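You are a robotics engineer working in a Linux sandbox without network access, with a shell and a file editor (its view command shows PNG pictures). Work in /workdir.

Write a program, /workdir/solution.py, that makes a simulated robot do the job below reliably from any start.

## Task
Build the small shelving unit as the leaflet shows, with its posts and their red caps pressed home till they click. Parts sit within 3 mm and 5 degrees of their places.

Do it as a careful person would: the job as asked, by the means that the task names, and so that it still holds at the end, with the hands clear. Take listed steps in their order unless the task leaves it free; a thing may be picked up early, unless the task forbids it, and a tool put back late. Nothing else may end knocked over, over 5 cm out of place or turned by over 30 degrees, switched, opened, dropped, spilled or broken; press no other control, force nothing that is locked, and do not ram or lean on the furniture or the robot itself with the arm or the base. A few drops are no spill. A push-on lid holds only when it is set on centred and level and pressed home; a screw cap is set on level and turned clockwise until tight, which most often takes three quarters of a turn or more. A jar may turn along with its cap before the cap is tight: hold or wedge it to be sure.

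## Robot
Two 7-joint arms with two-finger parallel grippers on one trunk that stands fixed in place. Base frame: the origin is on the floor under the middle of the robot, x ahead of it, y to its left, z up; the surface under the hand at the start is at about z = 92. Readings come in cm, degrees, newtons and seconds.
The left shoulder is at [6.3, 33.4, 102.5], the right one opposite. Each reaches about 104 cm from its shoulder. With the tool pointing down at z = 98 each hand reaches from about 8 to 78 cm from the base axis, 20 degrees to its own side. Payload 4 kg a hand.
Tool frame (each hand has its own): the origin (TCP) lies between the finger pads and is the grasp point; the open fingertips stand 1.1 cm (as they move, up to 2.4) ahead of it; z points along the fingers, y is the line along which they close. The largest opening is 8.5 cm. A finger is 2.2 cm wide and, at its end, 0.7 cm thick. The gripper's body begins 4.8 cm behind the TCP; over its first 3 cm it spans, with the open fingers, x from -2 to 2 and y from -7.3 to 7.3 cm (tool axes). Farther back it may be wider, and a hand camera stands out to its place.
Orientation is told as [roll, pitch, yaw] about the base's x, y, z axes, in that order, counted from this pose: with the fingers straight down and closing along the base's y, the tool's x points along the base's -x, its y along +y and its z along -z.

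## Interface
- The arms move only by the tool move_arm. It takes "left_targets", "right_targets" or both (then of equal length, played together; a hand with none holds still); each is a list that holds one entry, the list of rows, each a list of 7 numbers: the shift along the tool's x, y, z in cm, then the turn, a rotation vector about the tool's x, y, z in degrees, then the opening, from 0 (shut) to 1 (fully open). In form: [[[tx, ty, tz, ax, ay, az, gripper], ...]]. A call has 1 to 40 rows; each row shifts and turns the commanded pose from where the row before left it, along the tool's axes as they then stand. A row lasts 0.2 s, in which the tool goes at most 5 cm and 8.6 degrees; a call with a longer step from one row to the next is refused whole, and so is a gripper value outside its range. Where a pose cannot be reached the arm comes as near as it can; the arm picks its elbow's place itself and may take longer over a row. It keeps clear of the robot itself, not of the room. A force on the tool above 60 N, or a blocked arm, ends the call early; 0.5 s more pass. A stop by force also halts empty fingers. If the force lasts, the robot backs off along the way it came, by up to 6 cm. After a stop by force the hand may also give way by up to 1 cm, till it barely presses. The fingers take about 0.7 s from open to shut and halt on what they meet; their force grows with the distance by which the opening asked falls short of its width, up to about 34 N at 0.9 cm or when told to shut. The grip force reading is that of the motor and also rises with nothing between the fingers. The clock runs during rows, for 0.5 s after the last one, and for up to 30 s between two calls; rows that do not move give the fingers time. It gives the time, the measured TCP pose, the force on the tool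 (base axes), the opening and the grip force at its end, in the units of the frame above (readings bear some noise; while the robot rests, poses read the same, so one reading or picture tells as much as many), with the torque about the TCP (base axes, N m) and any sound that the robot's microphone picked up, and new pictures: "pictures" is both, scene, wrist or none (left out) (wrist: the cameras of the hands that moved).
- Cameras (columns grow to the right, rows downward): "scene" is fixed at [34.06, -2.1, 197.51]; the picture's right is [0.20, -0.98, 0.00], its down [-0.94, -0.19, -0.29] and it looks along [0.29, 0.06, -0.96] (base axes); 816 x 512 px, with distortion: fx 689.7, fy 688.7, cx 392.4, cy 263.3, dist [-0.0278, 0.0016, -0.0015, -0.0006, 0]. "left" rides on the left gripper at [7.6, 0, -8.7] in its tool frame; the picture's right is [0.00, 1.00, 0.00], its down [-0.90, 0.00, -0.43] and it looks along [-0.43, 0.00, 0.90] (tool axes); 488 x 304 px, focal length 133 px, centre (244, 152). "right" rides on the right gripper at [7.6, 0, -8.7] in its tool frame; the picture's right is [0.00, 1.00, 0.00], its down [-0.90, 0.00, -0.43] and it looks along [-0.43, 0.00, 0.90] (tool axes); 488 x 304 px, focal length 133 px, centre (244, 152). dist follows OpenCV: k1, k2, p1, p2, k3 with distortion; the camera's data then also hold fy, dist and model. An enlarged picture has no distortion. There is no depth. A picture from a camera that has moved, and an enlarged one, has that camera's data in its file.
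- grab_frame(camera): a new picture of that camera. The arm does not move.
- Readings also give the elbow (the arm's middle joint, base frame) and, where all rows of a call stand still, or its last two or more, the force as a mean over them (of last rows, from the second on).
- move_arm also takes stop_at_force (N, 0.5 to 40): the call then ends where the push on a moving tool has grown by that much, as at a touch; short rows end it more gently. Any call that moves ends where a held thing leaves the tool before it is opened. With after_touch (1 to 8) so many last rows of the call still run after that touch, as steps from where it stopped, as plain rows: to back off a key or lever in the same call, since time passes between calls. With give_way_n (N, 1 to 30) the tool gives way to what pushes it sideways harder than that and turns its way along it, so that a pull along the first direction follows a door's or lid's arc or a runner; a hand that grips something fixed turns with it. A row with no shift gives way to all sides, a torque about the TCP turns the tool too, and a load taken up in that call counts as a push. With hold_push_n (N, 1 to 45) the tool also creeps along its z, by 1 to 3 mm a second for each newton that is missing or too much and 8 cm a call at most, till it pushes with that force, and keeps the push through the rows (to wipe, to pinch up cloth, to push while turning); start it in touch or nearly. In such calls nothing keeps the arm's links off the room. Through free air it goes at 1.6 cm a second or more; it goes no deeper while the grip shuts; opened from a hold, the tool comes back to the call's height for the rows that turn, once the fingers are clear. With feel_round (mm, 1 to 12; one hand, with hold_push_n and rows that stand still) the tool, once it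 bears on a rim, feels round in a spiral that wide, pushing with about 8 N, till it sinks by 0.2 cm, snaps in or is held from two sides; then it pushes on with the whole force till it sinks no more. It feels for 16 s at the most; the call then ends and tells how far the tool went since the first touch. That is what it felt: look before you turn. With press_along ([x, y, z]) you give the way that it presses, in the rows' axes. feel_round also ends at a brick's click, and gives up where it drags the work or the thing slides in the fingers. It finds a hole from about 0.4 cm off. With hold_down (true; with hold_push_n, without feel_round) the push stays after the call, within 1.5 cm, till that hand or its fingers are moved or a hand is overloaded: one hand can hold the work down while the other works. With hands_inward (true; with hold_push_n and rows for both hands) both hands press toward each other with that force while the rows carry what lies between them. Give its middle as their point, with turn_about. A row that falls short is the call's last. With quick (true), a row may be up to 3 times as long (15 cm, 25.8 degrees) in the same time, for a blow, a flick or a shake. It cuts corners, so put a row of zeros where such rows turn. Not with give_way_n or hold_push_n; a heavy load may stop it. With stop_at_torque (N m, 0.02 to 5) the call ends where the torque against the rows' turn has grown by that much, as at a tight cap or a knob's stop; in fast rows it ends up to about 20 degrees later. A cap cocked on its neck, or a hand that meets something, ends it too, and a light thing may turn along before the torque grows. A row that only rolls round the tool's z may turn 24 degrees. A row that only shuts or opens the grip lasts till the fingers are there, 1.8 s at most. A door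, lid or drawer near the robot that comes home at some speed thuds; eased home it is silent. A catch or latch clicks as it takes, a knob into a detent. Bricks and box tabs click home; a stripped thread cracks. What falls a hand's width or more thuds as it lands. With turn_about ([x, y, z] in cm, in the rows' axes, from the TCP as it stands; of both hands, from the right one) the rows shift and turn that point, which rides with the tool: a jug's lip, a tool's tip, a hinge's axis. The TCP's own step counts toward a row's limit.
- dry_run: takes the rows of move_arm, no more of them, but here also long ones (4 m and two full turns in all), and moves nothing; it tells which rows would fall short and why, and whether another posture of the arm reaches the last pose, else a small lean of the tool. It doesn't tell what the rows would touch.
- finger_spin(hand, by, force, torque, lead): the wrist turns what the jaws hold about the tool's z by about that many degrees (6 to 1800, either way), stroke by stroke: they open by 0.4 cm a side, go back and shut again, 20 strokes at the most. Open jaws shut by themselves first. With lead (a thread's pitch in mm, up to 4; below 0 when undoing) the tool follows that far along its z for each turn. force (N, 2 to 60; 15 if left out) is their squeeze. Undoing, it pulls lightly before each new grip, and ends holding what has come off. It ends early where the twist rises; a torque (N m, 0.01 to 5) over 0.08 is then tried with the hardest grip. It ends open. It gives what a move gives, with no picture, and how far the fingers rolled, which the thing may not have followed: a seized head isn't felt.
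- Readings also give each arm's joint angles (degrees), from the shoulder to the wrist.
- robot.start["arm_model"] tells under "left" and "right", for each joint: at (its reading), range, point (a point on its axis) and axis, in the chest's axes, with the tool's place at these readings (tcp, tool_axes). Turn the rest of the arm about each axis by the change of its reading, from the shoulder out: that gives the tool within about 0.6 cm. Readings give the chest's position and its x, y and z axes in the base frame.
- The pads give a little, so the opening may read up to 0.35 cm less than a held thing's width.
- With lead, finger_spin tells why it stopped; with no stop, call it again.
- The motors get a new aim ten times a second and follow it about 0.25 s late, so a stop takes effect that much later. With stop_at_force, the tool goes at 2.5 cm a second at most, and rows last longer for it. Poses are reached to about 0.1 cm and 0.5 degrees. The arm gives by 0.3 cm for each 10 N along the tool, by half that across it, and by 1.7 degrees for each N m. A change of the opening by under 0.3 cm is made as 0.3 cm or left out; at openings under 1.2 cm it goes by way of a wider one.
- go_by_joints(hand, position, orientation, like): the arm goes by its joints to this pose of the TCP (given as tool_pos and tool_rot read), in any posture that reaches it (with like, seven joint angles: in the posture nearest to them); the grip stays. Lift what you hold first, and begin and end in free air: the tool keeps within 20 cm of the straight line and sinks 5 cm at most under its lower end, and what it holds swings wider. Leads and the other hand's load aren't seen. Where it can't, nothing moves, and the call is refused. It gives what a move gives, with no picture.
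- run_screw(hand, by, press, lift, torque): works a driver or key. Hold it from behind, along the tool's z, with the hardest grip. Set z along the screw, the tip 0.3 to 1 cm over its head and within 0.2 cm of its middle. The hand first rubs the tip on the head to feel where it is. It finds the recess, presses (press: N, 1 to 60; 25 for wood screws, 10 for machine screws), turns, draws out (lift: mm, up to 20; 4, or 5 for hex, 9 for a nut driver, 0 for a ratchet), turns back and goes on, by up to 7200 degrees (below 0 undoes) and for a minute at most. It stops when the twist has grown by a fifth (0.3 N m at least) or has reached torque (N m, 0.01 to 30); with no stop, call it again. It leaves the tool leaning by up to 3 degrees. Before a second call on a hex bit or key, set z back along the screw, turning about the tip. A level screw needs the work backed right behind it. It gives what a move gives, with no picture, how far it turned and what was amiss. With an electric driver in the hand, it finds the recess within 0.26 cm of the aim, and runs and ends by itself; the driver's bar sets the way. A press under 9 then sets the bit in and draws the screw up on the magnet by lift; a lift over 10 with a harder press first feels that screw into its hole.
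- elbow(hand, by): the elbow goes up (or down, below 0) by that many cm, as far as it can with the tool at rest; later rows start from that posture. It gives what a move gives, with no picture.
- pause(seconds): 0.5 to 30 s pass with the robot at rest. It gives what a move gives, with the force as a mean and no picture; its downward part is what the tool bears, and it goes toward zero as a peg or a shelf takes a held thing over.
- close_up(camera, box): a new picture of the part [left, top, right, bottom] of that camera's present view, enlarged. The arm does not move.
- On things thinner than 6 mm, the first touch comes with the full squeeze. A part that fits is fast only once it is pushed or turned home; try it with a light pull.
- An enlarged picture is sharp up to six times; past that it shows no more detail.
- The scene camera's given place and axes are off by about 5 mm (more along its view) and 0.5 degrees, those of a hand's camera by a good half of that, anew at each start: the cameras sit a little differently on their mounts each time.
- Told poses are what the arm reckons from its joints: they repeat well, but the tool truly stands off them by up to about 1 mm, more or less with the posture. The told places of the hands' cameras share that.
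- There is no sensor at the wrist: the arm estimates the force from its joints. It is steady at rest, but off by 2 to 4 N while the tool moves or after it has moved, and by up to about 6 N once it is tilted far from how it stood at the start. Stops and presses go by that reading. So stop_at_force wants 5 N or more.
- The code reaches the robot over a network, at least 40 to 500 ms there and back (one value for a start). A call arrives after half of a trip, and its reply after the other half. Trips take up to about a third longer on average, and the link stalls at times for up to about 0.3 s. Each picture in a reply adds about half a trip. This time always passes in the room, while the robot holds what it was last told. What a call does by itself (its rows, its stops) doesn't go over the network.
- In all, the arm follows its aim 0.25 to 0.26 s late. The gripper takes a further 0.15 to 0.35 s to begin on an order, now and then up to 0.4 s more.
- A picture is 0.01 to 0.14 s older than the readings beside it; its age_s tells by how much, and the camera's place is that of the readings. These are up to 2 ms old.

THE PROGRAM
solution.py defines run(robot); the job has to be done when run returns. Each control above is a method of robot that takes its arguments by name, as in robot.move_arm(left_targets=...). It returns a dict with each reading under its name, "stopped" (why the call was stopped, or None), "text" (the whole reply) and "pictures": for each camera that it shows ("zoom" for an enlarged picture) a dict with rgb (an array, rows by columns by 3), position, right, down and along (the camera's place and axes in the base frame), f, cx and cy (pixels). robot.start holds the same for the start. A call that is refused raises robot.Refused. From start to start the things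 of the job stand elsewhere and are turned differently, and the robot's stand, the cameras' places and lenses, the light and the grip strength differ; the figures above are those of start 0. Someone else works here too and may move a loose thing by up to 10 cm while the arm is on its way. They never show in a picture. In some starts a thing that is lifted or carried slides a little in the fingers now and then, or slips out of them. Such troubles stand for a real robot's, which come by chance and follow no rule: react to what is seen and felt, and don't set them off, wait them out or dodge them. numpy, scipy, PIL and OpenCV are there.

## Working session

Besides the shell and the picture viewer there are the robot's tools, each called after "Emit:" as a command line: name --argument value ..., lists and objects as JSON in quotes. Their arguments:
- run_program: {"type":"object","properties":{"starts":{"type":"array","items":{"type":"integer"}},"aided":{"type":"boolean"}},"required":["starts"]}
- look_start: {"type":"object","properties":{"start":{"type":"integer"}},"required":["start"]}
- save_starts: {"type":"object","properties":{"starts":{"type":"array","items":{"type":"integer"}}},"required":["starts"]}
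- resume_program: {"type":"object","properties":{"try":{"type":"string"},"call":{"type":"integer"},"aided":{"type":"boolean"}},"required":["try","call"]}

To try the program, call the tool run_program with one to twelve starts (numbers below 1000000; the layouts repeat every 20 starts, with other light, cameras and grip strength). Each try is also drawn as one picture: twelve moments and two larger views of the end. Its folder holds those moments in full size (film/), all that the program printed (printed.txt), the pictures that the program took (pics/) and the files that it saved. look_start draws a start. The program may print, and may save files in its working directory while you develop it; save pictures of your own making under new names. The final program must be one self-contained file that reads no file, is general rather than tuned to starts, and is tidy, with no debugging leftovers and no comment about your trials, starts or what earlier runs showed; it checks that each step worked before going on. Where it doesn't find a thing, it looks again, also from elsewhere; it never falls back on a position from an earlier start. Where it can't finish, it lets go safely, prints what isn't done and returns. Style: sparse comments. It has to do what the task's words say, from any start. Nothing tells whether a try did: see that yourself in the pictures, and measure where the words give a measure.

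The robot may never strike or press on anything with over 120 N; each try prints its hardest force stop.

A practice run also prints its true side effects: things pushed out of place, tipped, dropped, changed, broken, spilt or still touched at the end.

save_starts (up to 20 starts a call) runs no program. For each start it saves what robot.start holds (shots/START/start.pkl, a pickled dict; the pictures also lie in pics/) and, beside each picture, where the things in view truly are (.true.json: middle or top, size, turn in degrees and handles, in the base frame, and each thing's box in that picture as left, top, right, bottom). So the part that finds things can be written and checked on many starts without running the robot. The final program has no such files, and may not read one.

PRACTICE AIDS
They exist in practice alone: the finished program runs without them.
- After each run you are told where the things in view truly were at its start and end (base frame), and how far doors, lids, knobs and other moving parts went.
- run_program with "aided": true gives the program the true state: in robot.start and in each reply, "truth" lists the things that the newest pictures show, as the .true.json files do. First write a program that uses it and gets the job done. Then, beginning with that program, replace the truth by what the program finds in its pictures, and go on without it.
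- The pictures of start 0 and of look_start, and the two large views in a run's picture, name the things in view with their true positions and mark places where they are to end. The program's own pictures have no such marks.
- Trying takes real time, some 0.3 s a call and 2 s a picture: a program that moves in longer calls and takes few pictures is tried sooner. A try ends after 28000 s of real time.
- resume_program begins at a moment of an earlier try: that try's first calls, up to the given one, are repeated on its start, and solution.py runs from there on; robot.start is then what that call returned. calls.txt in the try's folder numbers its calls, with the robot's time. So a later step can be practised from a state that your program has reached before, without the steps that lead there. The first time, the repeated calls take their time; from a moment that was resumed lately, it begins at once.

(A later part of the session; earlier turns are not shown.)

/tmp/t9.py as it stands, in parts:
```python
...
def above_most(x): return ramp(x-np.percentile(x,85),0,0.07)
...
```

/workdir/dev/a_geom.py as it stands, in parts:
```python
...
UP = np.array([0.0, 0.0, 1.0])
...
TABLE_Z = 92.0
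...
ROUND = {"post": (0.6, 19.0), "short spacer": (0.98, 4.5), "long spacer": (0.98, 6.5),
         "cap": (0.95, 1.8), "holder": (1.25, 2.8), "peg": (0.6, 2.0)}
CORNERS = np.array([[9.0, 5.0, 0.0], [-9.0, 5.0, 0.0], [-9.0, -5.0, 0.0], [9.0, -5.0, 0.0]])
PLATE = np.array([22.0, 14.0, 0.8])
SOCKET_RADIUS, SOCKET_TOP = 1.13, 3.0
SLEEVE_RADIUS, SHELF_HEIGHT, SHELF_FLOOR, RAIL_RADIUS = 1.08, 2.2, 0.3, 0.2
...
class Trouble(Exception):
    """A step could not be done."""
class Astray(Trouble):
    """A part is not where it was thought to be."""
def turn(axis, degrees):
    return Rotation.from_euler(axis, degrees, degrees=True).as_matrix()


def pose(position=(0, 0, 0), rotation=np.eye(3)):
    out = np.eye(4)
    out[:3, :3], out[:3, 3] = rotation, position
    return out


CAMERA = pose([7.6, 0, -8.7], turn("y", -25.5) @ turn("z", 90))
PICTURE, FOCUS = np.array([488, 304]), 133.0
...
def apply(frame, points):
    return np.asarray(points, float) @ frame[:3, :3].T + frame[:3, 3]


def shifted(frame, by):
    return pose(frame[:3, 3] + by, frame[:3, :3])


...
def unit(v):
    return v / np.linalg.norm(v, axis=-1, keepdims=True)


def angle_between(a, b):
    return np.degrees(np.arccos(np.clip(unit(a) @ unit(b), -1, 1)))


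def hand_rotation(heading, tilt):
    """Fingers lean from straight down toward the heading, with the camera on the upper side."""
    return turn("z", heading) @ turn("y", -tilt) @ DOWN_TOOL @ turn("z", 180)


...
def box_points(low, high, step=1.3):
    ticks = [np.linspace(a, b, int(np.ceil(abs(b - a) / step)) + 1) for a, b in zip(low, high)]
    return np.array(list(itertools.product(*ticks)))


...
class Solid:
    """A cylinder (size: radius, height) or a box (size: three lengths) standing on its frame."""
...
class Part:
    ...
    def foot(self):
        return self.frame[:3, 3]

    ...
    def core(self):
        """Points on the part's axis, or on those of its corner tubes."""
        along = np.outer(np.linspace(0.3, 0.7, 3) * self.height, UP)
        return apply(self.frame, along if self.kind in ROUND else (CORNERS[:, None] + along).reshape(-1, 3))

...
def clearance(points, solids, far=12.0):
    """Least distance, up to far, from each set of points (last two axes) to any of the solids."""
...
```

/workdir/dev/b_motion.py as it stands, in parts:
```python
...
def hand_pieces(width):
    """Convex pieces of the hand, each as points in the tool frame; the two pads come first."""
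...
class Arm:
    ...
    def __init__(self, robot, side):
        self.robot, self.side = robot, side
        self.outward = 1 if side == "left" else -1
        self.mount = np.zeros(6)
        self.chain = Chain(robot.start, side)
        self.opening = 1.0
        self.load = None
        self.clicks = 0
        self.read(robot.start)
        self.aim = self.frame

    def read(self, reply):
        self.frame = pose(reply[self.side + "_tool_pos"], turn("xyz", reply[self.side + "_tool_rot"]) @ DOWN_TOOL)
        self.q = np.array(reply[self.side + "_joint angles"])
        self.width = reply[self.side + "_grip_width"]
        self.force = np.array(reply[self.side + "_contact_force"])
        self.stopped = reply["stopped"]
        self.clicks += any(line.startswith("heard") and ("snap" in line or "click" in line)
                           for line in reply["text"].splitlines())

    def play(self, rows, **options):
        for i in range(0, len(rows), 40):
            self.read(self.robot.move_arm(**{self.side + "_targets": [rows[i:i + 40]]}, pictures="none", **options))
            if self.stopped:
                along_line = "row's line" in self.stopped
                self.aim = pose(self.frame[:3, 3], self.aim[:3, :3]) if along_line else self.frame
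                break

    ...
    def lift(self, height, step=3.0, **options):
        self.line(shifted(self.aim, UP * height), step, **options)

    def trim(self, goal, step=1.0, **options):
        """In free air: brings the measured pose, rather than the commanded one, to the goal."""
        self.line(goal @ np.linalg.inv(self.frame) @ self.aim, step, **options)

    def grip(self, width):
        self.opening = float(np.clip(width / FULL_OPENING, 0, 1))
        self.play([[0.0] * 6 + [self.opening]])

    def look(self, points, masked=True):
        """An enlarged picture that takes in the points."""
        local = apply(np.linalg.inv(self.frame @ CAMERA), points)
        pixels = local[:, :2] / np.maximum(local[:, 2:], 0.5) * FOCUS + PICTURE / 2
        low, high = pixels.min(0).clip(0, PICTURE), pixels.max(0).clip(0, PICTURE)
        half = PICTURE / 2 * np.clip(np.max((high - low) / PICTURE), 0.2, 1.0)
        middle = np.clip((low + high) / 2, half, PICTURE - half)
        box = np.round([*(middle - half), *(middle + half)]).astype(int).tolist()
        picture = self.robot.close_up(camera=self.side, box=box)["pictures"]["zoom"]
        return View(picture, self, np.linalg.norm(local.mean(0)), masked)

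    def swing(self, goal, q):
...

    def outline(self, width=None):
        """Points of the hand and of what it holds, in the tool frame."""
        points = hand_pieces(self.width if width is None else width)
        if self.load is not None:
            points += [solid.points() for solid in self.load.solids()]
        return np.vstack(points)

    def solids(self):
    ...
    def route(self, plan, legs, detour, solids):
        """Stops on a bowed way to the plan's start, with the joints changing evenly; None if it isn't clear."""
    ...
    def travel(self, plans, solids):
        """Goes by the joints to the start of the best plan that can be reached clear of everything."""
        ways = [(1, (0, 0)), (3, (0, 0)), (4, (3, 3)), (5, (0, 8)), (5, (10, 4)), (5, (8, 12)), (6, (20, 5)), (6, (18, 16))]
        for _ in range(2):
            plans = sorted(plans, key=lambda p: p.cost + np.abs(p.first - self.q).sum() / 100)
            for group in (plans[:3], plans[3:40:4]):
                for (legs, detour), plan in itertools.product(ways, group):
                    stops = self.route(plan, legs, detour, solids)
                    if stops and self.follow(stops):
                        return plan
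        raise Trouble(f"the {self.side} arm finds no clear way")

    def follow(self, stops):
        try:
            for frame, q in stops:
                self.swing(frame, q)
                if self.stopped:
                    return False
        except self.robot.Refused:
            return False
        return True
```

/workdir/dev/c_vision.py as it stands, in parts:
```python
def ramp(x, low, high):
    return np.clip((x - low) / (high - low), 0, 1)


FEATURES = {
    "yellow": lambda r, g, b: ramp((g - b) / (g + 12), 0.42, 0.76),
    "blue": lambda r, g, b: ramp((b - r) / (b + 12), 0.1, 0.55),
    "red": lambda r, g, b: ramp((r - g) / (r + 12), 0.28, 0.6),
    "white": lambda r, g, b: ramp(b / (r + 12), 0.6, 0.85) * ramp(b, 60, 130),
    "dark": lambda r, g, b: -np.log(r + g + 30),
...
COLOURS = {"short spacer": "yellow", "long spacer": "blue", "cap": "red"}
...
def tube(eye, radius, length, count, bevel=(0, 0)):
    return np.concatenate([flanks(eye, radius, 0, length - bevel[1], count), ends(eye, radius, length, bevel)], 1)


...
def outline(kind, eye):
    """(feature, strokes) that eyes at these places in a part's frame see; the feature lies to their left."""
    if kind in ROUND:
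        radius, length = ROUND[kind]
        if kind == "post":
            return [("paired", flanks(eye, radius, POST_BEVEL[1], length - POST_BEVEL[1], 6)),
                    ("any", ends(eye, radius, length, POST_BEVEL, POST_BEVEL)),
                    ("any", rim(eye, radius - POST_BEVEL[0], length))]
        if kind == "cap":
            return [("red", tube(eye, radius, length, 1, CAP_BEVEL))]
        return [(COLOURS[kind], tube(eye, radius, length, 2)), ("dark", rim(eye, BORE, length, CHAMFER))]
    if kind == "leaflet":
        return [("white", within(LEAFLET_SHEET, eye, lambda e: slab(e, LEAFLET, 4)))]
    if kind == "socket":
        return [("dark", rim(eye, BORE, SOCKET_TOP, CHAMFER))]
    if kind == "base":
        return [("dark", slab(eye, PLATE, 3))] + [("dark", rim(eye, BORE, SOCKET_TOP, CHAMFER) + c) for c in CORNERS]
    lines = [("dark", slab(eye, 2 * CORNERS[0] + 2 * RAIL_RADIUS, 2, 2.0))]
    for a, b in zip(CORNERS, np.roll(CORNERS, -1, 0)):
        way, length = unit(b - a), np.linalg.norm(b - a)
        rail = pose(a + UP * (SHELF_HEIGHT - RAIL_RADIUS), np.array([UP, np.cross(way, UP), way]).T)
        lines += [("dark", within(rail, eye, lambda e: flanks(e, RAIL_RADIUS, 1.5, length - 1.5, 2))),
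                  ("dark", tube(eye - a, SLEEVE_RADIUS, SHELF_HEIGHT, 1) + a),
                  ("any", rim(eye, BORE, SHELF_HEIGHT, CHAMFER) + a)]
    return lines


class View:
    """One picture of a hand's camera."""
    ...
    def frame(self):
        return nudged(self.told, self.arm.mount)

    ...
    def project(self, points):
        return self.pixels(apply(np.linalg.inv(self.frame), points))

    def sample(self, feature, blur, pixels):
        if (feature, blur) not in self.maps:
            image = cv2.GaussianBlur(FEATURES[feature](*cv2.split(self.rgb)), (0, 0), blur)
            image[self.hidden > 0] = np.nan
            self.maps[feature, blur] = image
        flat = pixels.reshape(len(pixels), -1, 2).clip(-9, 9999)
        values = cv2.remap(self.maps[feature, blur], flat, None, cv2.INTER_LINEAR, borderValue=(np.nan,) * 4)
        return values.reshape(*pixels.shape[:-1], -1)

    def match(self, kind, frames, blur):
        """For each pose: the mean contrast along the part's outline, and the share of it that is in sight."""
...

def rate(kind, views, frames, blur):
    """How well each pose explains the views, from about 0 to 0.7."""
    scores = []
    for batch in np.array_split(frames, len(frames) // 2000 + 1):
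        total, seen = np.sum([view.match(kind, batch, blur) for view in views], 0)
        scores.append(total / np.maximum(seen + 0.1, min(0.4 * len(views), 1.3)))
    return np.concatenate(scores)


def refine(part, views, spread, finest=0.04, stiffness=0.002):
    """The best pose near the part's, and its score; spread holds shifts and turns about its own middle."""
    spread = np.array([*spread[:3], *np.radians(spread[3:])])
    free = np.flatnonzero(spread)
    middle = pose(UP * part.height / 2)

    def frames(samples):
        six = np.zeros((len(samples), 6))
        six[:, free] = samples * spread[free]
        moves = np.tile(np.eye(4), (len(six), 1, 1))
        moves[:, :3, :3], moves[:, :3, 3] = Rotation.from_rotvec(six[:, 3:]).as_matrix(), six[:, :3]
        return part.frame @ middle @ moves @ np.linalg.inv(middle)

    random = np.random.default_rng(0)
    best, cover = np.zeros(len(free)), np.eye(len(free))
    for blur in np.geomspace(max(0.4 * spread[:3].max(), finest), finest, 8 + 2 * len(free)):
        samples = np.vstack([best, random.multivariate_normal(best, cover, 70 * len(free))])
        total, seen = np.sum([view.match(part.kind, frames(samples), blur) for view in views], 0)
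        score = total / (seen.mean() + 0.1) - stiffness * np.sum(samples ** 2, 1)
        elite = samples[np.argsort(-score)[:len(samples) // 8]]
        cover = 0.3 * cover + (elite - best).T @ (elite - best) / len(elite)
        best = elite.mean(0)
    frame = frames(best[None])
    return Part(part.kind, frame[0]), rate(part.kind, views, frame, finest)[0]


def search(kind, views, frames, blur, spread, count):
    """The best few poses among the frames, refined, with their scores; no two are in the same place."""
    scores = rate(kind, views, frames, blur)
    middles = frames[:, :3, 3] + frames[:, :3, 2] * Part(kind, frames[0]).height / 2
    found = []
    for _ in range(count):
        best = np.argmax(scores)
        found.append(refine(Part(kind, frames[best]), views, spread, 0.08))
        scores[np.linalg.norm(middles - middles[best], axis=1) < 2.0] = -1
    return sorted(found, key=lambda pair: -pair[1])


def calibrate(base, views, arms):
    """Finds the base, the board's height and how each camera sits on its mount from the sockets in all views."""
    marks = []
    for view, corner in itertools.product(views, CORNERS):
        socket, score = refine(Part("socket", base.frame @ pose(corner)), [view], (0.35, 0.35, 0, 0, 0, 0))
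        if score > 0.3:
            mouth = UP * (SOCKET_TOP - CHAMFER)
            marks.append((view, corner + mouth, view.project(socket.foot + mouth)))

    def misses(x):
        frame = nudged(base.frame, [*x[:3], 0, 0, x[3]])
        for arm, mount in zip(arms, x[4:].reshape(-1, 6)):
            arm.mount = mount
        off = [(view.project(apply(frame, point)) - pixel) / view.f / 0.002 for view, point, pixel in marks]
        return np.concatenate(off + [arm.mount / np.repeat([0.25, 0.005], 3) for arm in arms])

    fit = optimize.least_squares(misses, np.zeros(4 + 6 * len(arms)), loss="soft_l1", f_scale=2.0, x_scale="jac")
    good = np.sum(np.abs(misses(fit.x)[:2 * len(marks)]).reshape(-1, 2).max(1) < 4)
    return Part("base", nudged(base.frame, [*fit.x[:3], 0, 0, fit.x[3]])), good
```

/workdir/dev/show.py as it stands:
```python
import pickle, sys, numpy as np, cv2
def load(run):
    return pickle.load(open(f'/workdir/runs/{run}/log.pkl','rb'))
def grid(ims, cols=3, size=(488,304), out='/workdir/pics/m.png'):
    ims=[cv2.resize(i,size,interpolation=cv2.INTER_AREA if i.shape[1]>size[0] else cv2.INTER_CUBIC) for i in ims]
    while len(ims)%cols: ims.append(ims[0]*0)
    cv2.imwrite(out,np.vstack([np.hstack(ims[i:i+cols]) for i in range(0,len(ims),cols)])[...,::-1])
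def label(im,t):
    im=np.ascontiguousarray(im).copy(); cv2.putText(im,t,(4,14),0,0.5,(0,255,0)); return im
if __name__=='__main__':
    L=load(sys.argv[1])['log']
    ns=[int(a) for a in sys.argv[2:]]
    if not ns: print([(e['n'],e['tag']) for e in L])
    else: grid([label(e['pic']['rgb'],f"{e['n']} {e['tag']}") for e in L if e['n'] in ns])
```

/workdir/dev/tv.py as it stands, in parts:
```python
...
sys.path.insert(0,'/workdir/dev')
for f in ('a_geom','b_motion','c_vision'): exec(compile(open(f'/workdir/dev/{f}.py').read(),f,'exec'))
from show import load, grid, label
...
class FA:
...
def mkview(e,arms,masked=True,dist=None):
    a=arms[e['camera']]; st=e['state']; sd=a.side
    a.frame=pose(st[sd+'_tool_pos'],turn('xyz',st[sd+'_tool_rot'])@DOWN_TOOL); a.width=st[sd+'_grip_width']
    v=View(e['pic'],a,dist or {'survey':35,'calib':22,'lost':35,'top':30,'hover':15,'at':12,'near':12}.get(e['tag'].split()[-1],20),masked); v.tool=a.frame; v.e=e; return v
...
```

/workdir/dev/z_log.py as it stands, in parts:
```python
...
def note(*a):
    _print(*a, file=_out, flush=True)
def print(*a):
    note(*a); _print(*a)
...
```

```bash
cd /workdir && python - <<'E'
p='dev/c_vision.py'; s=open(p).read()
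s=s.replace('''FEATURES = {
''','''def above_most(x):
    return ramp(x - np.percentile(x, 85), 0, 0.07)


FEATURES = {
''')
s=s.replace('''    "white":''','''    "brown": lambda r, g, b: above_most((r - g) / (r + 12)),
    "wood": lambda r, g, b: ramp((r - b) / (r + 12), 0.18, 0.4),
    "white":''')
s=s.replace('''        if kind == "cap":
            return''','''        if kind == "holder":
            return [("brown", tube(eye, radius, length, 1))]
        if kind == "cap":
            return''')
old=s[s.index('def rate('):s.index('def refine(')]
new='''def rate(kind, views, frames, blur):
    """How well each pose explains the views, from about 0 to 0.7."""
    sums = np.zeros((2, len(frames)))
    for view in views:
        off = np.abs(view.project(middles(kind, frames)) - view.centre) / PICTURE
        inside = np.flatnonzero(off.max(1) < (0.55 if kind in COLOURS else 0.7))
        for batch in np.array_split(inside, len(inside) // 2000 + 1) if len(inside) else ():
            sums[:, batch] += view.match(kind, frames[batch], blur)
    return sums[0] / np.maximum(sums[1] + 0.1, min(0.4 * len(views), 1.3))


def middles(kind, frames):
    return frames[:, :3, 3] + frames[:, :3, 2] * Part(kind, frames[0]).height / 2


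'''
s=s.replace(old,new)
old=s[s.index('def search('):s.index('def calibrate(')]
new='''def search(kind, views, frames, blur, spread, count):
    """The best few poses among the frames, refined, with their scores; no two are in the same place."""
    scores, places, found = rate(kind, views, frames, blur), middles(kind, frames), []
    for _ in range(count):
        best = np.argmax(scores)
        found.append(refine(Part(kind, frames[best]), views, spread, 0.08))
        for place in (places[best], found[-1][0].middle):
            scores[np.linalg.norm(places - place, axis=1) < 3.5 * blur] = -1
    return sorted(found, key=lambda pair: -pair[1])


'''
s=s.replace(old,new)
open(p,'w').write(s)

p='dev/b_motion.py'; s=open(p).read()
s=s.replace('''                           for line in reply["text"].splitlines())
''','''                           for line in reply["text"].splitlines())
        if self.load is not None and (self.width < 0.1 or "left the tool" in (self.stopped or "")):
            kind, self.load, self.aim = self.load.kind, None, self.frame
            raise Astray(f"the {kind} slipped from the fingers")
''')
s=s.replace('''    def look(self, points, masked=True):
        """An enlarged picture that takes in the points."""
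        local = apply(np.linalg.inv(self.frame @ CAMERA), points)
''','''    def push_down(self, force, **options):
        down = (self.aim[:3, :3].T @ -UP).tolist()
        self.play([[0.0] * 6 + [self.opening]] * 5, hold_push_n=force, press_along=down, **options)
        self.aim = pose(self.frame[:3, 3], self.aim[:3, :3])

    def held(self):
        return Part(self.load.kind, self.frame @ self.load.frame)

    def look(self, points, margin, masked=True):
        """An enlarged picture that takes in the points with a margin round them."""
        points = (points[:, None] + np.vstack([np.eye(3), -np.eye(3)]) * margin).reshape(-1, 3)
        local = apply(np.linalg.inv(self.frame @ CAMERA), points)
''')
s=s.replace('''        half = PICTURE / 2 * np.clip(np.max((high - low) / PICTURE), 0.2, 1.0)
        middle = np.clip((low + high) / 2, half, PICTURE - half)
        box = np.round([*(middle - half), *(middle + half)]).astype(int).tolist()
        picture = self.robot.close_up(camera=self.side, box=box)["pictures"]["zoom"]
        return View(picture, self, np.linalg.norm(local.mean(0)), masked)
''','''        share = np.clip(np.max((high - low) / PICTURE), 0.2, 1.0)
        return self.view((low + high) / 2, share, np.linalg.norm(local.mean(0)), masked)

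    def view(self, middle, share, distance, masked=True):
        half = PICTURE / 2 * share
        middle = np.clip(middle, half, PICTURE - half)
        box = np.round([*(middle - half), *(middle + half)]).astype(int).tolist()
        return View(self.robot.close_up(camera=self.side, box=box)["pictures"]["zoom"], self, distance, masked)
''')
s=s.replace('''        points = hand_pieces(self.width if width is None else width)
        if self.load is not None:
            points += [solid.points() for solid in self.load.solids()]
        return np.vstack(points)
''','''        return np.vstack(hand_pieces(self.width) + ([] if self.load is None else [self.load.points()]))
''').replace('def outline(self, width=None):','def outline(self):')
s=s.replace('''        """Goes by the joints to the start of the best plan that can be reached clear of everything."""''','''        """Goes by the joints to the start of the best plan that has a clear way; returns that plan or None."""''')
old=s[s.index('        for _ in range(2):\n            plans = sorted'):s.index('    def follow')]
new='''        plans = sorted(plans, key=lambda p: p.cost + np.abs(p.first - self.q).sum() / 100)
        for group in (plans[:3], plans[3:40:4]):
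            for (legs, detour), plan in itertools.product(ways, group):
                stops = self.route(plan, legs, detour, solids)
                if stops and self.follow(stops):
                    return plan
        return None

'''
s=s.replace(old,new)
s=s.replace('''        self.aim = self.frame

    def read''','''        self.aim = self.frame
        self.resting = self.solids()

    def read''')
open(p,'w').write(s)
E
cat > dev/d_scene.py <<'E'


KIT = {"shelf": 2, "long spacer": 4, "short spacer": 4, "cap": 4, "post": 4}
STANDS = {"post": "holder", "short spacer": "peg", "long spacer": "peg"}
SURE = {"base": 0.4, "leaflet": 0.2, "shelf": 0.32, "holder": 0.24, "post": 0.22,
        "short spacer": 0.3, "long spacer": 0.3, "cap": 0.3}
TABLE_TOP = Solid(pose([58, 5, TABLE_Z - 10]), (66, 130, 10))


def spots(floor, step, rotations, rise=0.0):
    """Poses all over the top of a flat solid."""
    x, y, z = floor.size
    points = apply(floor.frame, box_points((-x / 2, -y / 2, z + rise), (x / 2, y / 2, z + rise), step))
    frames = np.tile(np.eye(4), (len(rotations), len(points), 1, 1))
    frames[..., :3, 3], frames[..., :3, :3] = points, np.array(rotations)[:, None]
    return frames.reshape(-1, 4, 4)


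def yaws(start, stop, step, first=np.eye(3)):
    return [turn("z", angle) @ first for angle in np.arange(start, stop, step)]


class Scene:
    """What is known to be on the table."""

    def __init__(self):
        self.board = self.base = None
        self.fixed, self.loose, self.built = [], [], []

    @property
    def level(self):
        return self.base.foot[2]

    @property
    def parts(self):
        return [self.base] + self.fixed + self.loose + self.built

    def solids(self, without=()):
        table = Solid(pose([60, 0, TABLE_Z - 10]), (300, 300, 10))
        if self.base is None:
            return [table, Solid(pose([80, 0, TABLE_Z]), (70, 300, 21.5))]
        return [table, self.board] + [solid for part in self.parts if part not in without for solid in part.solids()]

    def find_base(self, views):
        frames = spots(TABLE_TOP, 2.5, yaws(0, 180, 12), rise=1.0)
        base, score = search("base", views, frames, 1.2, (1.2, 1.2, 0.8, 0, 0, 5), 3)[0]
        if score < SURE["base"]:
            return False
        self.set_base(base, views)
        frames = spots(self.board, 2.5, yaws(-60, 61, 10))
        leaflet, score = search("leaflet", views, frames, 1.5, (1.5, 1.5, 0, 0, 0, 5), 2)[0]
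        self.fixed = [leaflet] if score > SURE["leaflet"] else []
        return True

    def set_base(self, base, views):
        """Also outlines the board, as the patch of wood at the level of the base."""
        self.base = base
        x, y = np.meshgrid(np.arange(20, 105, 0.5), np.arange(-65, 75, 0.5))
        points = np.dstack([x, y, np.full_like(x, self.level)])
        wood = [view.sample("wood", 1.0, view.project(points).astype(np.float32))[..., 0] for view in views]
        labels = ndimage.label(ndimage.binary_opening(np.fmin.reduce(wood) > 0.5))[0]
        patch = labels == np.argmax(np.bincount(labels.ravel(), labels.ravel() > 0))
        middle, size, angle = cv2.minAreaRect(points[patch][:, :2].astype(np.float32))
        self.board = Solid(pose([*middle, self.level - 3], turn("z", angle)), (size[0] + 0.5, size[1] + 0.5, 3))
        for part in self.fixed + self.loose:
            part.frame[2, 3] = self.level

    def is_free(self, kind, frames, without=()):
        core = Part(kind, np.eye(4)).core() @ frames[:, :3, :3].transpose(0, 2, 1) + frames[:, None, :3, 3]
        stands = [part for part in self.fixed if part.kind == STANDS.get(kind)]
        return clearance(core, self.solids([*without, *stands]), 1.0) > 0.25

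    def missing(self, kind):
        return KIT[kind] - sum(part.kind == kind for part in self.loose + self.built)

    def gather(self, kind, found):
        for part, score in found:
            if self.missing(kind) and score > SURE[kind] and self.is_free(kind, part.frame[None])[0]:
                self.loose.append(part)

    def find_standing(self, kind, views):
        if kind == "shelf":
            frames, blur, spread = spots(self.board, 2.5, yaws(0, 180, 12)), 1.0, (1.2, 1.2, 0, 0, 0, 5)
        else:
            frames, blur, spread = spots(self.board, 1.0, [np.eye(3)]), 0.5, (0.5, 0.5, 0, 0, 0, 0)
        frames = frames[self.is_free(kind, frames)]
        found = search("holder" if kind == "post" else kind, views, frames, blur, spread, self.missing(kind) + 3)
        if kind == "post":
            found = [refine(Part(kind, holder.frame), views, (0.2, 0.2, 0, 0, 0, 0), 0.08)
                     for holder, score in found if score > SURE["holder"]]
        self.gather(kind, found)

    def find_kit(self, views):
        for kind in KIT:
            if self.missing(kind):
                self.find_standing(kind, views)
        return not any(map(self.missing, KIT))

    def add_stands(self):
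        self.fixed += [Part(STANDS[part.kind], part.frame.copy()) for part in self.loose if part.kind in STANDS]

    def take_stock(self, views, seat):
        """Forgets loose parts that have gone and looks for all that are missing."""
        for part in list(self.loose):
            seen, score = refine(part, views, (0.3, 0.3, 0, 0, 0, 1.5 * (part.kind == "shelf")), 0.08)
            if score < SURE[part.kind]:
                self.loose.remove(part)
        self.find_kit(views)
E
cat > dev/e_build.py <<'E'


STEPS = (("post", 0.8), ("short spacer", 3.0), ("shelf", 7.5), ("long spacer", 9.7), ("shelf", 16.2), ("cap", 18.6))
SNAPPING = ("post", "cap")
POST_TOP = PLATE[2] + ROUND["post"][1]
HEADROOM = 3.0

# Places of the left hand (x, y, z, heading, tilt); those of the right hand are their mirror images.
PARK = (36, 46, 126, 0, 15)
FIRST_LOOKS = ((50, 32, 122, 0, 25), (64, 30, 122, -70, 25), (50, 8, 122, 0, 25))
FURTHER_LOOKS = ((36, 38, 122, 0, 20), (36, 14, 122, 0, 20), (58, 4, 126, -30, 10), (56, 44, 124, 10, 10))
BASE_LOOKS = ((-10, 15), (-80, 35), (10, 50), (-70, 12))

# How far a held part may have shifted and turned along its own axes.
PLAY_IN_HAND = {"post": (0.15, 0.1, 1.0, 0.5, 2, 0), "short spacer": (0.4, 0.05, 0.5, 0, 4, 0),
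                "long spacer": (0.4, 0.05, 0.5, 0, 4, 0), "cap": (0.4, 0.05, 0.3, 0, 0, 0),
                "shelf": (0.5, 0.15, 0.6, 2, 3, 1)}


@dataclass
class Hold:
    """A way to grip a part: the tool's pose in the part's frame, and openings of the fingers."""
    tool: np.ndarray
    width: float
    approach: float
    release: float


def holds(kind):
    """Ways to grip a part, the best first."""
    if kind == "shelf":
        return [Hold(pose([1.3 * side, -CORNERS[0, 1], 3.05], hand_rotation(90 - 90 * side, 15)), 2 * RAIL_RADIUS, 2.5, 2.5)
                for side in (1, -1)]
    radius, length = ROUND[kind]

    def across(angle, height, depth, spare):
        rotation = hand_rotation(0, angle)
        return Hold(pose(UP * height - rotation[:, 2] * depth, rotation), 2 * radius, 2 * radius + spare, 2 * radius + 1)

    angle, height, depth = {"post": (60, 9.5, 0.6), "short spacer": (60, 3.3, 0.6),
                            "long spacer": (55, 5.0, 0.6), "cap": (40, 1.92, 1.1)}[kind]
    return [across(angle, height, depth, 2.0)]


def twins(part, either_end=True):
    """The poses in which the part would look the same."""
    if part.kind == "shelf":
        return [part.frame, part.frame @ pose(rotation=turn("z", 180))]
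    frames = [part.frame]
    if either_end and part.kind != "cap":
        frames.append(part.frame @ pose(UP * part.height, turn("x", 180)))
    lowest = 0 if part.upright else np.degrees(np.arctan2(-part.frame[2, 1], -part.frame[2, 0]))
    return [frame @ pose(rotation=spin) for frame, sign in zip(frames, (1, -1)) for spin in yaws(sign * lowest, sign * lowest + 360, 10)]


def station(arm, x, y, z, heading, tilt):
    return pose([x, y * arm.outward, z], hand_rotation(heading * arm.outward, tilt))


def facing(point, heading, tilt, distance):
    """The tool pose from which the camera sees the point clear of the fingers."""
    rotation = hand_rotation(heading, tilt)
    return pose(point - rotation @ (unit(np.array([-0.2, 0, 1])) * distance + CAMERA[:3, 3]), rotation)


def pictures_of(arm, part, margin, masked=True):
    if part.kind == "post":
        ends = apply(part.frame, np.outer([0, 0.55, 1], UP * part.height))
        return [arm.look(half, margin + 0.6, masked) for half in (ends[:2], ends[1:])]
    return [arm.look(part.points(), margin, masked)]


class Builder:
    def __init__(self, robot):
        self.arms = [Arm(robot, side) for side in ("left", "right")]
        self.scene = Scene()
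        self.active = None

    def obstacles(self, arm, without=()):
        return self.scene.solids(without) + [solid for other in self.arms if other is not arm for solid in other.resting]

    def travel(self, arm, plans):
        for _ in range(4 if plans else 0):
            plan = arm.travel(plans, self.obstacles(arm))
            if plan:
                return plan
            arm.lift(5.0)
        raise Trouble(f"the {arm.side} arm finds no clear way")

    def reaches(self, arm, frame):
        """Goes to the pose if it is free and in reach."""
        solids = self.obstacles(arm)
        plans = arm.plans([[frame]], solids) if clearance(apply(frame, arm.outline()), solids) > 2 else []
        return bool(plans and self.travel(arm, plans))

    def park(self, arm):
        self.reaches(arm, station(arm, *PARK))
        arm.resting = arm.solids()

    def use(self, arm):
        """Only one arm is over the work at a time."""
        if self.active not in (None, arm):
            self.park(self.active)
        self.active = arm

    def survey(self, stations):
        views = []
        for arm in sorted(self.arms, key=lambda arm: arm is not self.active):
            self.use(arm)
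            views += [arm.view(PICTURE * (0.5, 0.335), 0.5, 35) for place in stations if self.reaches(arm, station(arm, *place))]
        return views

    def prepare(self):
        scene = self.scene
        for arm in self.arms:
            self.park(arm)
        views = self.survey(FIRST_LOOKS)
        if not (scene.find_base(views) and scene.find_kit(views)):
            views += self.survey(FURTHER_LOOKS)
            if scene.base is None and not scene.find_base(views):
                raise Trouble("the base can't be found")
            scene.find_kit(views)
        scene.add_stands()
        mouths, close = apply(scene.base.frame, CORNERS + UP * SOCKET_TOP), []
        for arm in sorted(self.arms, key=lambda arm: arm is not self.active):
            self.use(arm)
            close += [arm.look(mouths, 2.5) for heading, tilt in BASE_LOOKS
                      if self.reaches(arm, facing(mouths.mean(0), heading * arm.outward, tilt, 22))]
        base, marks = calibrate(scene.base, close + views, self.arms)
        if marks < 16:
            raise Trouble("the sockets of the base can't be made out")
        scene.set_base(base, views)

    def shafts(self, part, hold, picking):
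        """Free upright ways of the hand to the part, and their costs: each is in, out, and down to the grip."""
        own = [other for other in self.scene.parts if other is part or part.kind in ROUND and other.kind in ROUND
               and part.upright and np.linalg.norm((other.foot - part.foot)[:2]) < 0.6]
        others, all_but_part = self.scene.solids(own), self.scene.solids([part])
        pieces = hand_pieces(hold.approach if picking else hold.release)
        pads, body = np.vstack(pieces[:2]), np.vstack(pieces[2:])
        lifts = np.arange(0, 31, 1.5)[:, None, None] * UP
        carried = clearance(part.points() + lifts, all_but_part, HEADROOM)
        paths, costs = [], []
        for tool in np.array(twins(part)) @ hold.tool:
            if tool[2, 2] > 0.05 or abs(tool[2, 1]) > 0.2 or tool[0, 2] < -0.6:
                continue
            tight = clearance(apply(tool, pads) + lifts[:8] + UP * 0.3, others, 1.0).min()
            room = clearance(apply(tool, body) + lifts, others, HEADROOM)
            hand = apply(tool, np.vstack(pieces)[::2]) + lifts
            clear = clearance(hand, all_but_part, HEADROOM) >= HEADROOM
            empty = np.flatnonzero(clear & (clearance(hand, part.solids(), HEADROOM) >= HEADROOM))
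            loaded = np.flatnonzero(clear & (carried >= HEADROOM))
            if tight < 0.25 or room.min() < 0.4 or not len(empty) or not len(loaded):
                continue
            tops = [1.5 * empty[0], 1.5 * loaded[0]][::1 if picking else -1]
            paths.append([shifted(tool, UP * height) for height in (*tops, *np.linspace(max(tops), 0, 5))])
            costs.append((HEADROOM - room.min()) ** 2 + 10 * max(0, 0.5 - tight))
        return paths, costs

    def plans(self, arm, shafts):
        paths, costs = shafts
        return arm.plans(paths, self.obstacles(arm), costs) if paths else []

    def choose(self, seat):
        """An arm, a loose part and a hold with which it can be both picked up and put into the seat."""
        parts = [part for part in self.scene.loose if part.kind == seat.kind]
        for part in sorted(parts, key=lambda part: (part.upright, np.linalg.norm(part.middle - seat.middle))):
            for hold in holds(seat.kind):
                picking = self.shafts(part, hold, True)
                placing = self.shafts(seat, hold, False) if picking[0] else picking
                options = []
                for arm in self.arms:
                    both = self.plans(arm, picking)[:1] + self.plans(arm, placing)[:1]
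                    if len(both) == 2:
                        options.append((both[0].cost + both[1].cost + 3 * (arm is not self.active), arm.side, arm))
                if options:
                    return min(options)[2], part, hold
        raise Astray(f"no {seat.kind} is in reach")

    def recheck(self, arm, part, frame, play):
        """Looks at a loose part; frame is the one of its twin poses that the hand is set for."""
        spread = (play, play, 0, 0, 0, 4 * play * (part.kind == "shelf"))
        seen, score = refine(Part(part.kind, frame), pictures_of(arm, part, 3 * play), spread)
        note("recheck", part.kind, (seen.middle - part.middle).round(2), round(score, 2))
        if score < SURE[part.kind]:
            self.scene.loose.remove(part)
            raise Astray(f"the {part.kind} is not where it was")
        shift = np.linalg.norm(seen.core() - Part(part.kind, frame).core(), axis=1).max()
        part.frame = seen.frame
        return shift

    def grasp(self, arm, part, hold):
        """Closes the fingers on the part; returns the height at which it will be clear of everything."""
        arm.grip(hold.approach)
        for _ in range(3):
            plan = self.travel(arm, self.plans(arm, self.shafts(part, hold, True)))
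            way_in, way_out = (frame[2, 3] - plan.path[-1][2, 3] for frame in plan.path[:2])
            if self.recheck(arm, part, plan.path[-1] @ np.linalg.inv(hold.tool), 0.5) > 0.8:
                continue
            arm.trim(shifted(part.frame @ hold.tool, UP * way_in))
            arm.lift(-way_in, 0.5, stop_at_force=10)
            if not arm.stopped and self.recheck(arm, part, part.frame, 0.3) < 0.6:
                arm.trim(part.frame @ hold.tool, 0.3)
                arm.grip(0)
                if -0.35 < arm.width - hold.width < 0.3:
                    self.scene.loose.remove(part)
                    arm.load = Part(part.kind, np.linalg.inv(hold.tool))
                    return way_out
                arm.grip(hold.approach)
            arm.lift(plan.path[0][2, 3] - arm.aim[2, 3])
        raise Astray(f"the {part.kind} can't be gripped")

    def measure_load(self, arm):
        part = arm.held()
        seen, score = refine(part, pictures_of(arm, part, 1.5, part.kind == "shelf"), PLAY_IN_HAND[part.kind])
        note("in hand", part.kind, (seen.foot - part.foot).round(2), round(angle_between(seen.axis, part.axis), 1), round(score, 2))
        if score > SURE[part.kind]:
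            arm.load = Part(part.kind, np.linalg.inv(arm.frame) @ seen.frame)

    def thread(self, arm, target):
        """Lowers the held part into its socket or over its posts until it rests at the target pose."""
        kind = arm.load.kind
        mouth = self.scene.level + (SOCKET_TOP if kind == "post" else POST_TOP) - target[2, 3]

        def above(height):
            return shifted(target @ np.linalg.inv(arm.load.frame), UP * height)

        def height():
            return arm.held().foot[2] - target[2, 3]

        for attempt in range(4):
            self.measure_load(arm)
            arm.trim(above(mouth + 1.5), 1.5)
            arm.trim(above(mouth + 1.0))
            arm.lift(-mouth - 1.6, 0.5, stop_at_force=10)
            note("down", kind, attempt, round(height(), 2))
            if height() > mouth - 0.55 and attempt:
                arm.push_down(12, feel_round=6)
            for force in (12, 12, 18):
                if 0.65 < height() < mouth - 0.3:
                    arm.push_down(force)
            if height() < 0.65:
                return
            arm.lift(mouth + HEADROOM - height(), 1.0)
        raise Trouble(f"the {kind} won't go into its place")

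    def press_home(self, arm, clicks):
        for force in (20, 28, 36):
            if arm.clicks == clicks:
                arm.push_down(force)
        if arm.clicks == clicks:
            raise Trouble(f"the {arm.load.kind} doesn't click")

    def let_go(self, arm, hold, height):
        arm.load = None
        arm.grip(hold.release)
        arm.lift(height - arm.aim[2, 3])

    def place(self, arm, seat, hold):
        plan = self.travel(arm, self.plans(arm, self.shafts(seat, hold, False)))
        clicks = arm.clicks
        self.thread(arm, plan.path[-1] @ np.linalg.inv(hold.tool))
        if seat.kind in SNAPPING:
            self.press_home(arm, clicks)
        self.let_go(arm, hold, plan.path[1][2, 3])

    def fit(self, seat):
        for _ in range(6):
            try:
                arm, part, hold = self.choose(seat)
                self.use(arm)
                arm.lift(self.grasp(arm, part, hold))
                self.place(arm, seat, hold)
                self.scene.built.append(seat)
                return
            except Astray as news:
                print(f"Looking round again: {news}.")
                self.back_off()
                self.scene.take_stock(self.survey(FIRST_LOOKS), seat)
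        raise Trouble(f"no {seat.kind} could be brought to its place")

    def back_off(self):
        arm = self.active
        arm.grip(max(arm.width, 3.0))
        for _ in range(10):
            if clearance(apply(arm.frame, arm.outline()), self.scene.solids()) > HEADROOM:
                break
            arm.lift(3.0)

    def seats(self):
        base = self.scene.base.frame
        corners = sorted(CORNERS, key=lambda corner: -apply(base, corner) @ (3, 1, 0))
        return [Part(kind, base @ pose(corner + UP * level))
                for kind, level in STEPS for corner in ([np.zeros(3)] if kind == "shelf" else corners)]

    def build(self):
        self.prepare()
        for seat in self.seats():
            self.fit(seat)

    def finish(self):
        if self.active:
            self.park(self.active)


def run(robot):
    builder = Builder(robot)
    try:
        builder.build()
        print("The shelving unit is built.")
    except (Trouble, robot.Refused) as trouble:
        print(f"Not done: {trouble}.")
    builder.finish()
E
cat > /tmp/t12.py <<'E'
exec(open('/workdir/dev/tv.py').read())
for run in sys.argv[1:]:
    L=load(run)['log']; arms={s:FA(s) for s in('left','right')}
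    V=[mkview(e,arms,dist=35) for e in L]; V=[V[i] for i in (0,1,2,4,5,6)]
    t=time.time(); S=Scene(); print(S.find_base(V), time.time()-t, S.board.frame[:3,3], S.board.size, [p.foot for p in S.fixed]); print(S.find_kit(V), time.time()-t)
    print(' '.join('%s(%.1f %.1f)'%(p.kind[:2],*p.foot[:2]) for p in S.loose))
E
sed -i "s/('a_geom','b_motion','c_vision')/('a_geom','b_motion','c_vision','d_scene','e_build')/" dev/tv.py; echo "note=print" >> dev/tv.py
(python /tmp/t12.py 012_start2 012_start9 012_start3 > /tmp/o1 & python /tmp/t12.py 012_start13 012_start17 012_start5 > /tmp/o2; wait); cat /tmp/o1 /tmp/o2
```

```text
True 9.64870810508728 [72.25  7.75 89.98] (84.0, 47.0, 3) [array([76.41,  8.03, 92.98])]
False 53.51804804801941
sh(62.8 28.4) lo(66.4 -23.6) lo(66.4 -29.9) lo(66.3 -17.3) lo(66.3 -11.0) sh(59.3 -29.9) sh(59.3 -10.9) sh(59.3 -23.5) sh(59.3 -17.3) ca(52.8 -29.8) ca(52.8 -10.9) ca(52.8 -17.2) ca(52.8 -23.5) po(73.3 -29.7) po(53.0 -29.9) po(52.6 -10.8) po(52.8 -17.0)
True 9.037997961044312 [73.    8.   90.09] (48.93569564819336, 85.12581634521484, 3) [array([76.77,  7.69, 93.09])]
True 46.161959648132324
sh(62.6 42.9) sh(62.7 28.0) lo(66.8 -29.8) lo(66.7 -23.5) lo(66.6 -11.1) lo(66.6 -17.3) sh(59.8 -29.7) sh(59.5 -17.3) sh(59.4 -11.1) sh(59.5 -23.4) ca(53.2 -29.7) ca(53.1 -17.2) ca(53.1 -23.5) ca(53.0 -11.0) po(73.8 -29.7) po(53.5 -29.8) po(73.5 -17.4) po(53.4 -23.3)
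True 9.485343217849731 [73.    8.   89.91] (84.5, 49.5, 3) [array([76.81,  8.1 , 92.91])]
True 48.71432948112488
sh(63.0 43.3) sh(63.0 28.2) lo(66.5 -29.7) lo(66.5 -11.4) lo(66.5 -17.5) lo(66.5 -23.6) sh(59.6 -29.7) sh(59.5 -11.4) sh(59.5 -17.5) sh(59.5 -23.6) ca(53.2 -29.6) ca(53.1 -17.4) ca(53.1 -11.3) ca(53.1 -23.6) po(73.4 -17.5) po(73.6 -23.5) po(73.7 -29.7) po(53.4 -29.9)
True 11.271636962890625 [73.25  7.75 90.14] (85.0, 49.0, 3) [array([77.09,  7.92, 93.14])]
True 54.51495146751404
sh(63.3 43.1) sh(63.3 28.1) lo(66.4 -29.8) lo(66.5 -23.6) lo(66.5 -11.2) lo(66.5 -17.4) sh(59.4 -29.8) sh(59.5 -23.6) sh(59.6 -11.2) sh(59.5 -17.4) ca(53.0 -29.7) ca(53.1 -11.2) ca(53.0 -17.4) ca(53.0 -23.6) po(73.5 -29.8) po(53.1 -30.0) po(73.6 -11.2) po(73.5 -23.6)
True 10.2826087474823 [73.   8.  90.5] (48.49999237060547, 84.49998474121094, 3) [array([76.84,  7.9 , 93.5 ])]
True 46.99780011177063
sh(63.2 43.0) sh(63.1 28.0) lo(66.3 -29.6) lo(66.3 -23.4) lo(66.4 -11.1) lo(66.3 -17.3) sh(59.3 -29.5) sh(59.4 -11.1) sh(59.4 -17.2) sh(59.4 -23.4) ca(52.9 -29.6) ca(52.9 -11.1) ca(52.9 -17.3) ca(52.9 -23.5) po(73.3 -29.6) po(73.4 -23.4) po(53.0 -29.8) po(73.4 -17.2)
True 12.230838060379028 [73.    7.5  90.12] (83.49998474121094, 47.49999237060547, 3) [array([76.67,  7.36, 93.12])]
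True 49.04345750808716
sh(63.2 42.3) sh(63.1 27.4) lo(66.5 -29.7) lo(66.5 -23.6) lo(66.5 -11.4) lo(66.5 -17.5) sh(59.6 -29.6) sh(59.6 -11.4) sh(59.6 -23.5) sh(59.6 -17.4) ca(53.2 -29.6) ca(53.2 -11.2) ca(53.1 -17.4) ca(53.1 -23.5) po(53.2 -30.1) po(73.6 -29.7) po(53.1 -11.0) po(73.6 -23.6)
```

```bash
cd /workdir && python - <<'E'
p='dev/a_geom.py'; s=open(p).read()
s=s.replace('''        along = np.outer(np.linspace(0.3, 0.7, 3) * self.height, UP)
''','''        along = np.outer(np.linspace(0.8, self.height - 0.8, int(self.height / 1.6) + 1), UP)
''')
open(p,'w').write(s)
E
cat > /tmp/t13.py <<'E'
exec(open('/workdir/dev/tv.py').read())
import cProfile
L=load('012_start2')['log']; arms={s:FA(s) for s in('left','right')}
V=[mkview(e,arms,dist=35) for e in L]; V=[V[i] for i in (0,1,2,4,5,6)]
S=Scene(); S.find_base(V)
F=spots(S.board, 2.5, yaws(0, 180, 12)); print(len(F)); F=F[S.is_free('shelf',F)]; print(len(F))
t=time.time(); sc=rate('shelf',V,F,1.0); print(time.time()-t)
for i in np.argsort(-sc)[:8]: print(F[i,:3,3],sc[i])
cProfile.run("r=search('shelf',V,F,1.0,(1.2,1.2,0,0,0,5),5)",'/tmp/prof')
print([(p.foot,s) for p,s in r])
import pstats; pstats.Stats('/tmp/prof').sort_stats('tottime').print_stats(12)
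E
python /tmp/t13.py | cut -c1-400
```

```text
10500
7469
2.993816614151001
[63.59 27.51 92.98] 0.31754673673061284
[63.59 42.34 92.98] 0.27042920449825936
[61.12 27.51 92.98] 0.25813936191606585
[61.12 42.34 92.98] 0.2501796379949817
[58.64 32.46 92.98] 0.2318462512121936
[ 71.01 -19.43  92.98] 0.2261854451991538
[66.07 32.46 92.98] 0.22536939237476977
[71.01 34.93 92.98] 0.22426638599444748
[(array([62.8 , 28.35, 92.98]), np.float64(0.33016912013183425)), (array([62.38, 42.35, 92.98]), np.float64(0.30763081947256443)), (array([58.7 , 32.39, 92.98]), np.float64(0.2328572043804667)), (array([66.25, 32.37, 92.98]), np.float64(0.18531629681225378)), (array([ 71.09, -20.5 ,  92.98]), np.float64(0.15454911892308154))]
Thu Dec 24 19:24:23 2026    /tmp/prof

         2605336 function calls in 21.429 seconds

   Ordered by: internal time
   List reduced from 223 to 12 due to restriction <12>

   ncalls  tottime  percall  cumtime  percall filename:lineno(function)
      453    3.268    0.007   21.185    0.047 c_vision:151(match)
    14496    2.068    0.000    2.543    0.000 c_vision:25(strokes)
    32261    1.946    0.000    1.946    0.000 {method 'reduce' of 'numpy.ufunc' objects}
    12684    1.542    0.000    5.781    0.000 c_vision:31(curve)
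    11778    1.189    0.000    1.189    0.000 {remap}
       36    1.011    0.028    1.040    0.029 c_vision:19(<lambda>)
     5925    1.010    0.000    1.010    0.000 c_vision:136(pixels)
     3660    0.857    0.000    0.860    0.000 a_geom:54(apply)
      453    0.429    0.001    9.152    0.020 c_vision:88(outline)
```

```bash
cd /workdir && python - <<'E'
p='dev/c_vision.py'; s=open(p).read()
s=s.replace('''        off = np.abs(view.project(middles(kind, frames)) - view.centre) / PICTURE
        inside = np.flatnonzero(off.max(1) < (0.55 if kind in COLOURS else 0.7))
''','''        inside = np.flatnonzero(view.covers(kind, frames))
''')
s=s.replace('''    def sample(self''','''    def covers(self, kind, frames):
        points = Part(kind, np.eye(4)).core() @ frames[:, :3, :3].transpose(0, 2, 1) + frames[:, None, :3, 3]
        return np.any(np.all(np.abs(self.project(points) / PICTURE - 0.5) < 0.5, 2), 1) | (kind == "socket")

    def sample(self''')
s=s.replace('''    random = np.random.default_rng(0)
''','''    views = [view for view in views if view.covers(part.kind, part.frame[None])[0]]
    if not views:
        return part, 0.0
    random = np.random.default_rng(0)
''')
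s=s.replace("def refine(part, views, spread, finest=0.04, stiffness=0.002):","def refine(part, views, spread, finest=0.04, effort=70, stiffness=0.002):").replace("cover, 70 * len(free))","cover, effort * len(free))").replace("views, spread, 0.08))","views, spread, 0.08, 30))")
open(p,'w').write(s)
p='dev/d_scene.py'; s=open(p).read()
s=s.replace("1.0, (1.2, 1.2, 0, 0, 0, 5)","1.0, (1.2, 1.2, 0.5, 0, 0, 5)")
s=s.replace('''        self.gather(kind, found)
''','''        for part, _ in found:
            part.frame[2, 3] = self.level
        self.gather(kind, found)
''')
open(p,'w').write(s)
E
(python /tmp/t12.py 012_start2 012_start9 012_start3 > /tmp/o1 & python /tmp/t12.py 012_start13 012_start17 012_start5 > /tmp/o2; wait); cat /tmp/o1 /tmp/o2
```

```text
True 10.711439371109009 [72.25  7.75 89.97] (84.0, 47.0, 3) [array([76.46,  8.03, 92.97])]
True 40.27734899520874
sh(62.7 43.0) sh(62.8 28.1) lo(66.4 -23.6) lo(66.4 -29.9) lo(66.4 -17.3) lo(66.4 -11.0) sh(59.3 -29.9) sh(59.3 -10.9) sh(59.3 -23.5) sh(59.3 -17.3) ca(52.8 -29.8) ca(52.8 -17.2) ca(52.8 -10.9) ca(52.8 -23.5) po(73.3 -29.7) po(73.3 -17.4) po(73.4 -23.6) po(73.2 -11.1)
True 10.403375148773193 [73.    8.   90.09] (48.93569564819336, 85.12581634521484, 3) [array([76.77,  7.7 , 93.09])]
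True 36.38714814186096
sh(62.7 43.0) sh(62.8 28.1) lo(66.8 -29.8) lo(66.7 -23.5) lo(66.6 -11.1) lo(66.6 -17.3) sh(59.8 -29.7) sh(59.5 -17.3) sh(59.4 -11.2) sh(59.6 -23.5) ca(53.2 -29.7) ca(53.1 -17.3) ca(53.1 -23.5) ca(53.0 -11.0) po(73.8 -29.7) po(73.5 -17.4) po(73.6 -23.4) po(73.5 -11.2)
True 9.216896295547485 [73.    8.   89.91] (84.5, 49.5, 3) [array([76.8 ,  8.11, 92.91])]
True 41.50703811645508
sh(62.8 43.0) sh(62.9 28.1) lo(66.5 -29.7) lo(66.5 -11.4) lo(66.5 -17.5) lo(66.5 -23.6) sh(59.6 -29.7) sh(59.5 -11.4) sh(59.5 -17.5) sh(59.5 -23.6) ca(53.2 -29.6) ca(53.1 -17.4) ca(53.2 -23.6) ca(53.1 -11.3) po(73.4 -17.5) po(73.6 -23.5) po(73.7 -29.7) po(73.5 -11.3)
True 9.99797511100769 [73.25  7.75 90.14] (85.0, 49.0, 3) [array([77.09,  7.92, 93.14])]
True 37.276935338974
sh(63.2 43.0) sh(63.2 28.0) lo(66.4 -29.8) lo(66.5 -23.6) lo(66.5 -17.4) lo(66.5 -11.2) sh(59.4 -29.8) sh(59.6 -11.2) sh(59.5 -23.6) sh(59.5 -17.4) ca(53.0 -29.7) ca(53.1 -11.2) ca(53.0 -17.4) ca(53.0 -23.6) po(73.5 -29.8) po(73.6 -11.2) po(73.5 -23.6) po(73.6 -17.4)
True 10.277765989303589 [73.   8.  90.5] (48.49999237060547, 84.49998474121094, 3) [array([76.84,  7.9 , 93.5 ])]
True 36.39178156852722
sh(63.2 43.0) sh(63.1 28.0) lo(66.3 -29.6) lo(66.3 -23.4) lo(66.4 -11.1) lo(66.3 -17.3) sh(59.3 -29.5) sh(59.4 -11.1) sh(59.4 -17.2) sh(59.4 -23.4) ca(52.9 -29.6) ca(52.9 -17.3) ca(52.9 -11.1) ca(52.9 -23.5) po(73.3 -29.6) po(73.4 -23.4) po(73.4 -17.2) po(73.5 -11.0)
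True 9.330618858337402 [73.    7.5  90.12] (83.49998474121094, 47.49999237060547, 3) [array([76.69,  7.4 , 93.12])]
True 39.98500943183899
sh(63.3 42.4) sh(63.2 27.5) lo(66.5 -29.7) lo(66.5 -23.6) lo(66.5 -11.3) lo(66.5 -17.5) sh(59.6 -29.6) sh(59.6 -23.5) sh(59.6 -17.4) sh(59.6 -11.4) ca(53.2 -29.6) ca(53.1 -17.4) ca(53.1 -23.5) ca(53.2 -11.2) po(73.5 -29.7) po(73.6 -11.3) po(73.6 -23.6) po(73.6 -17.4)
```

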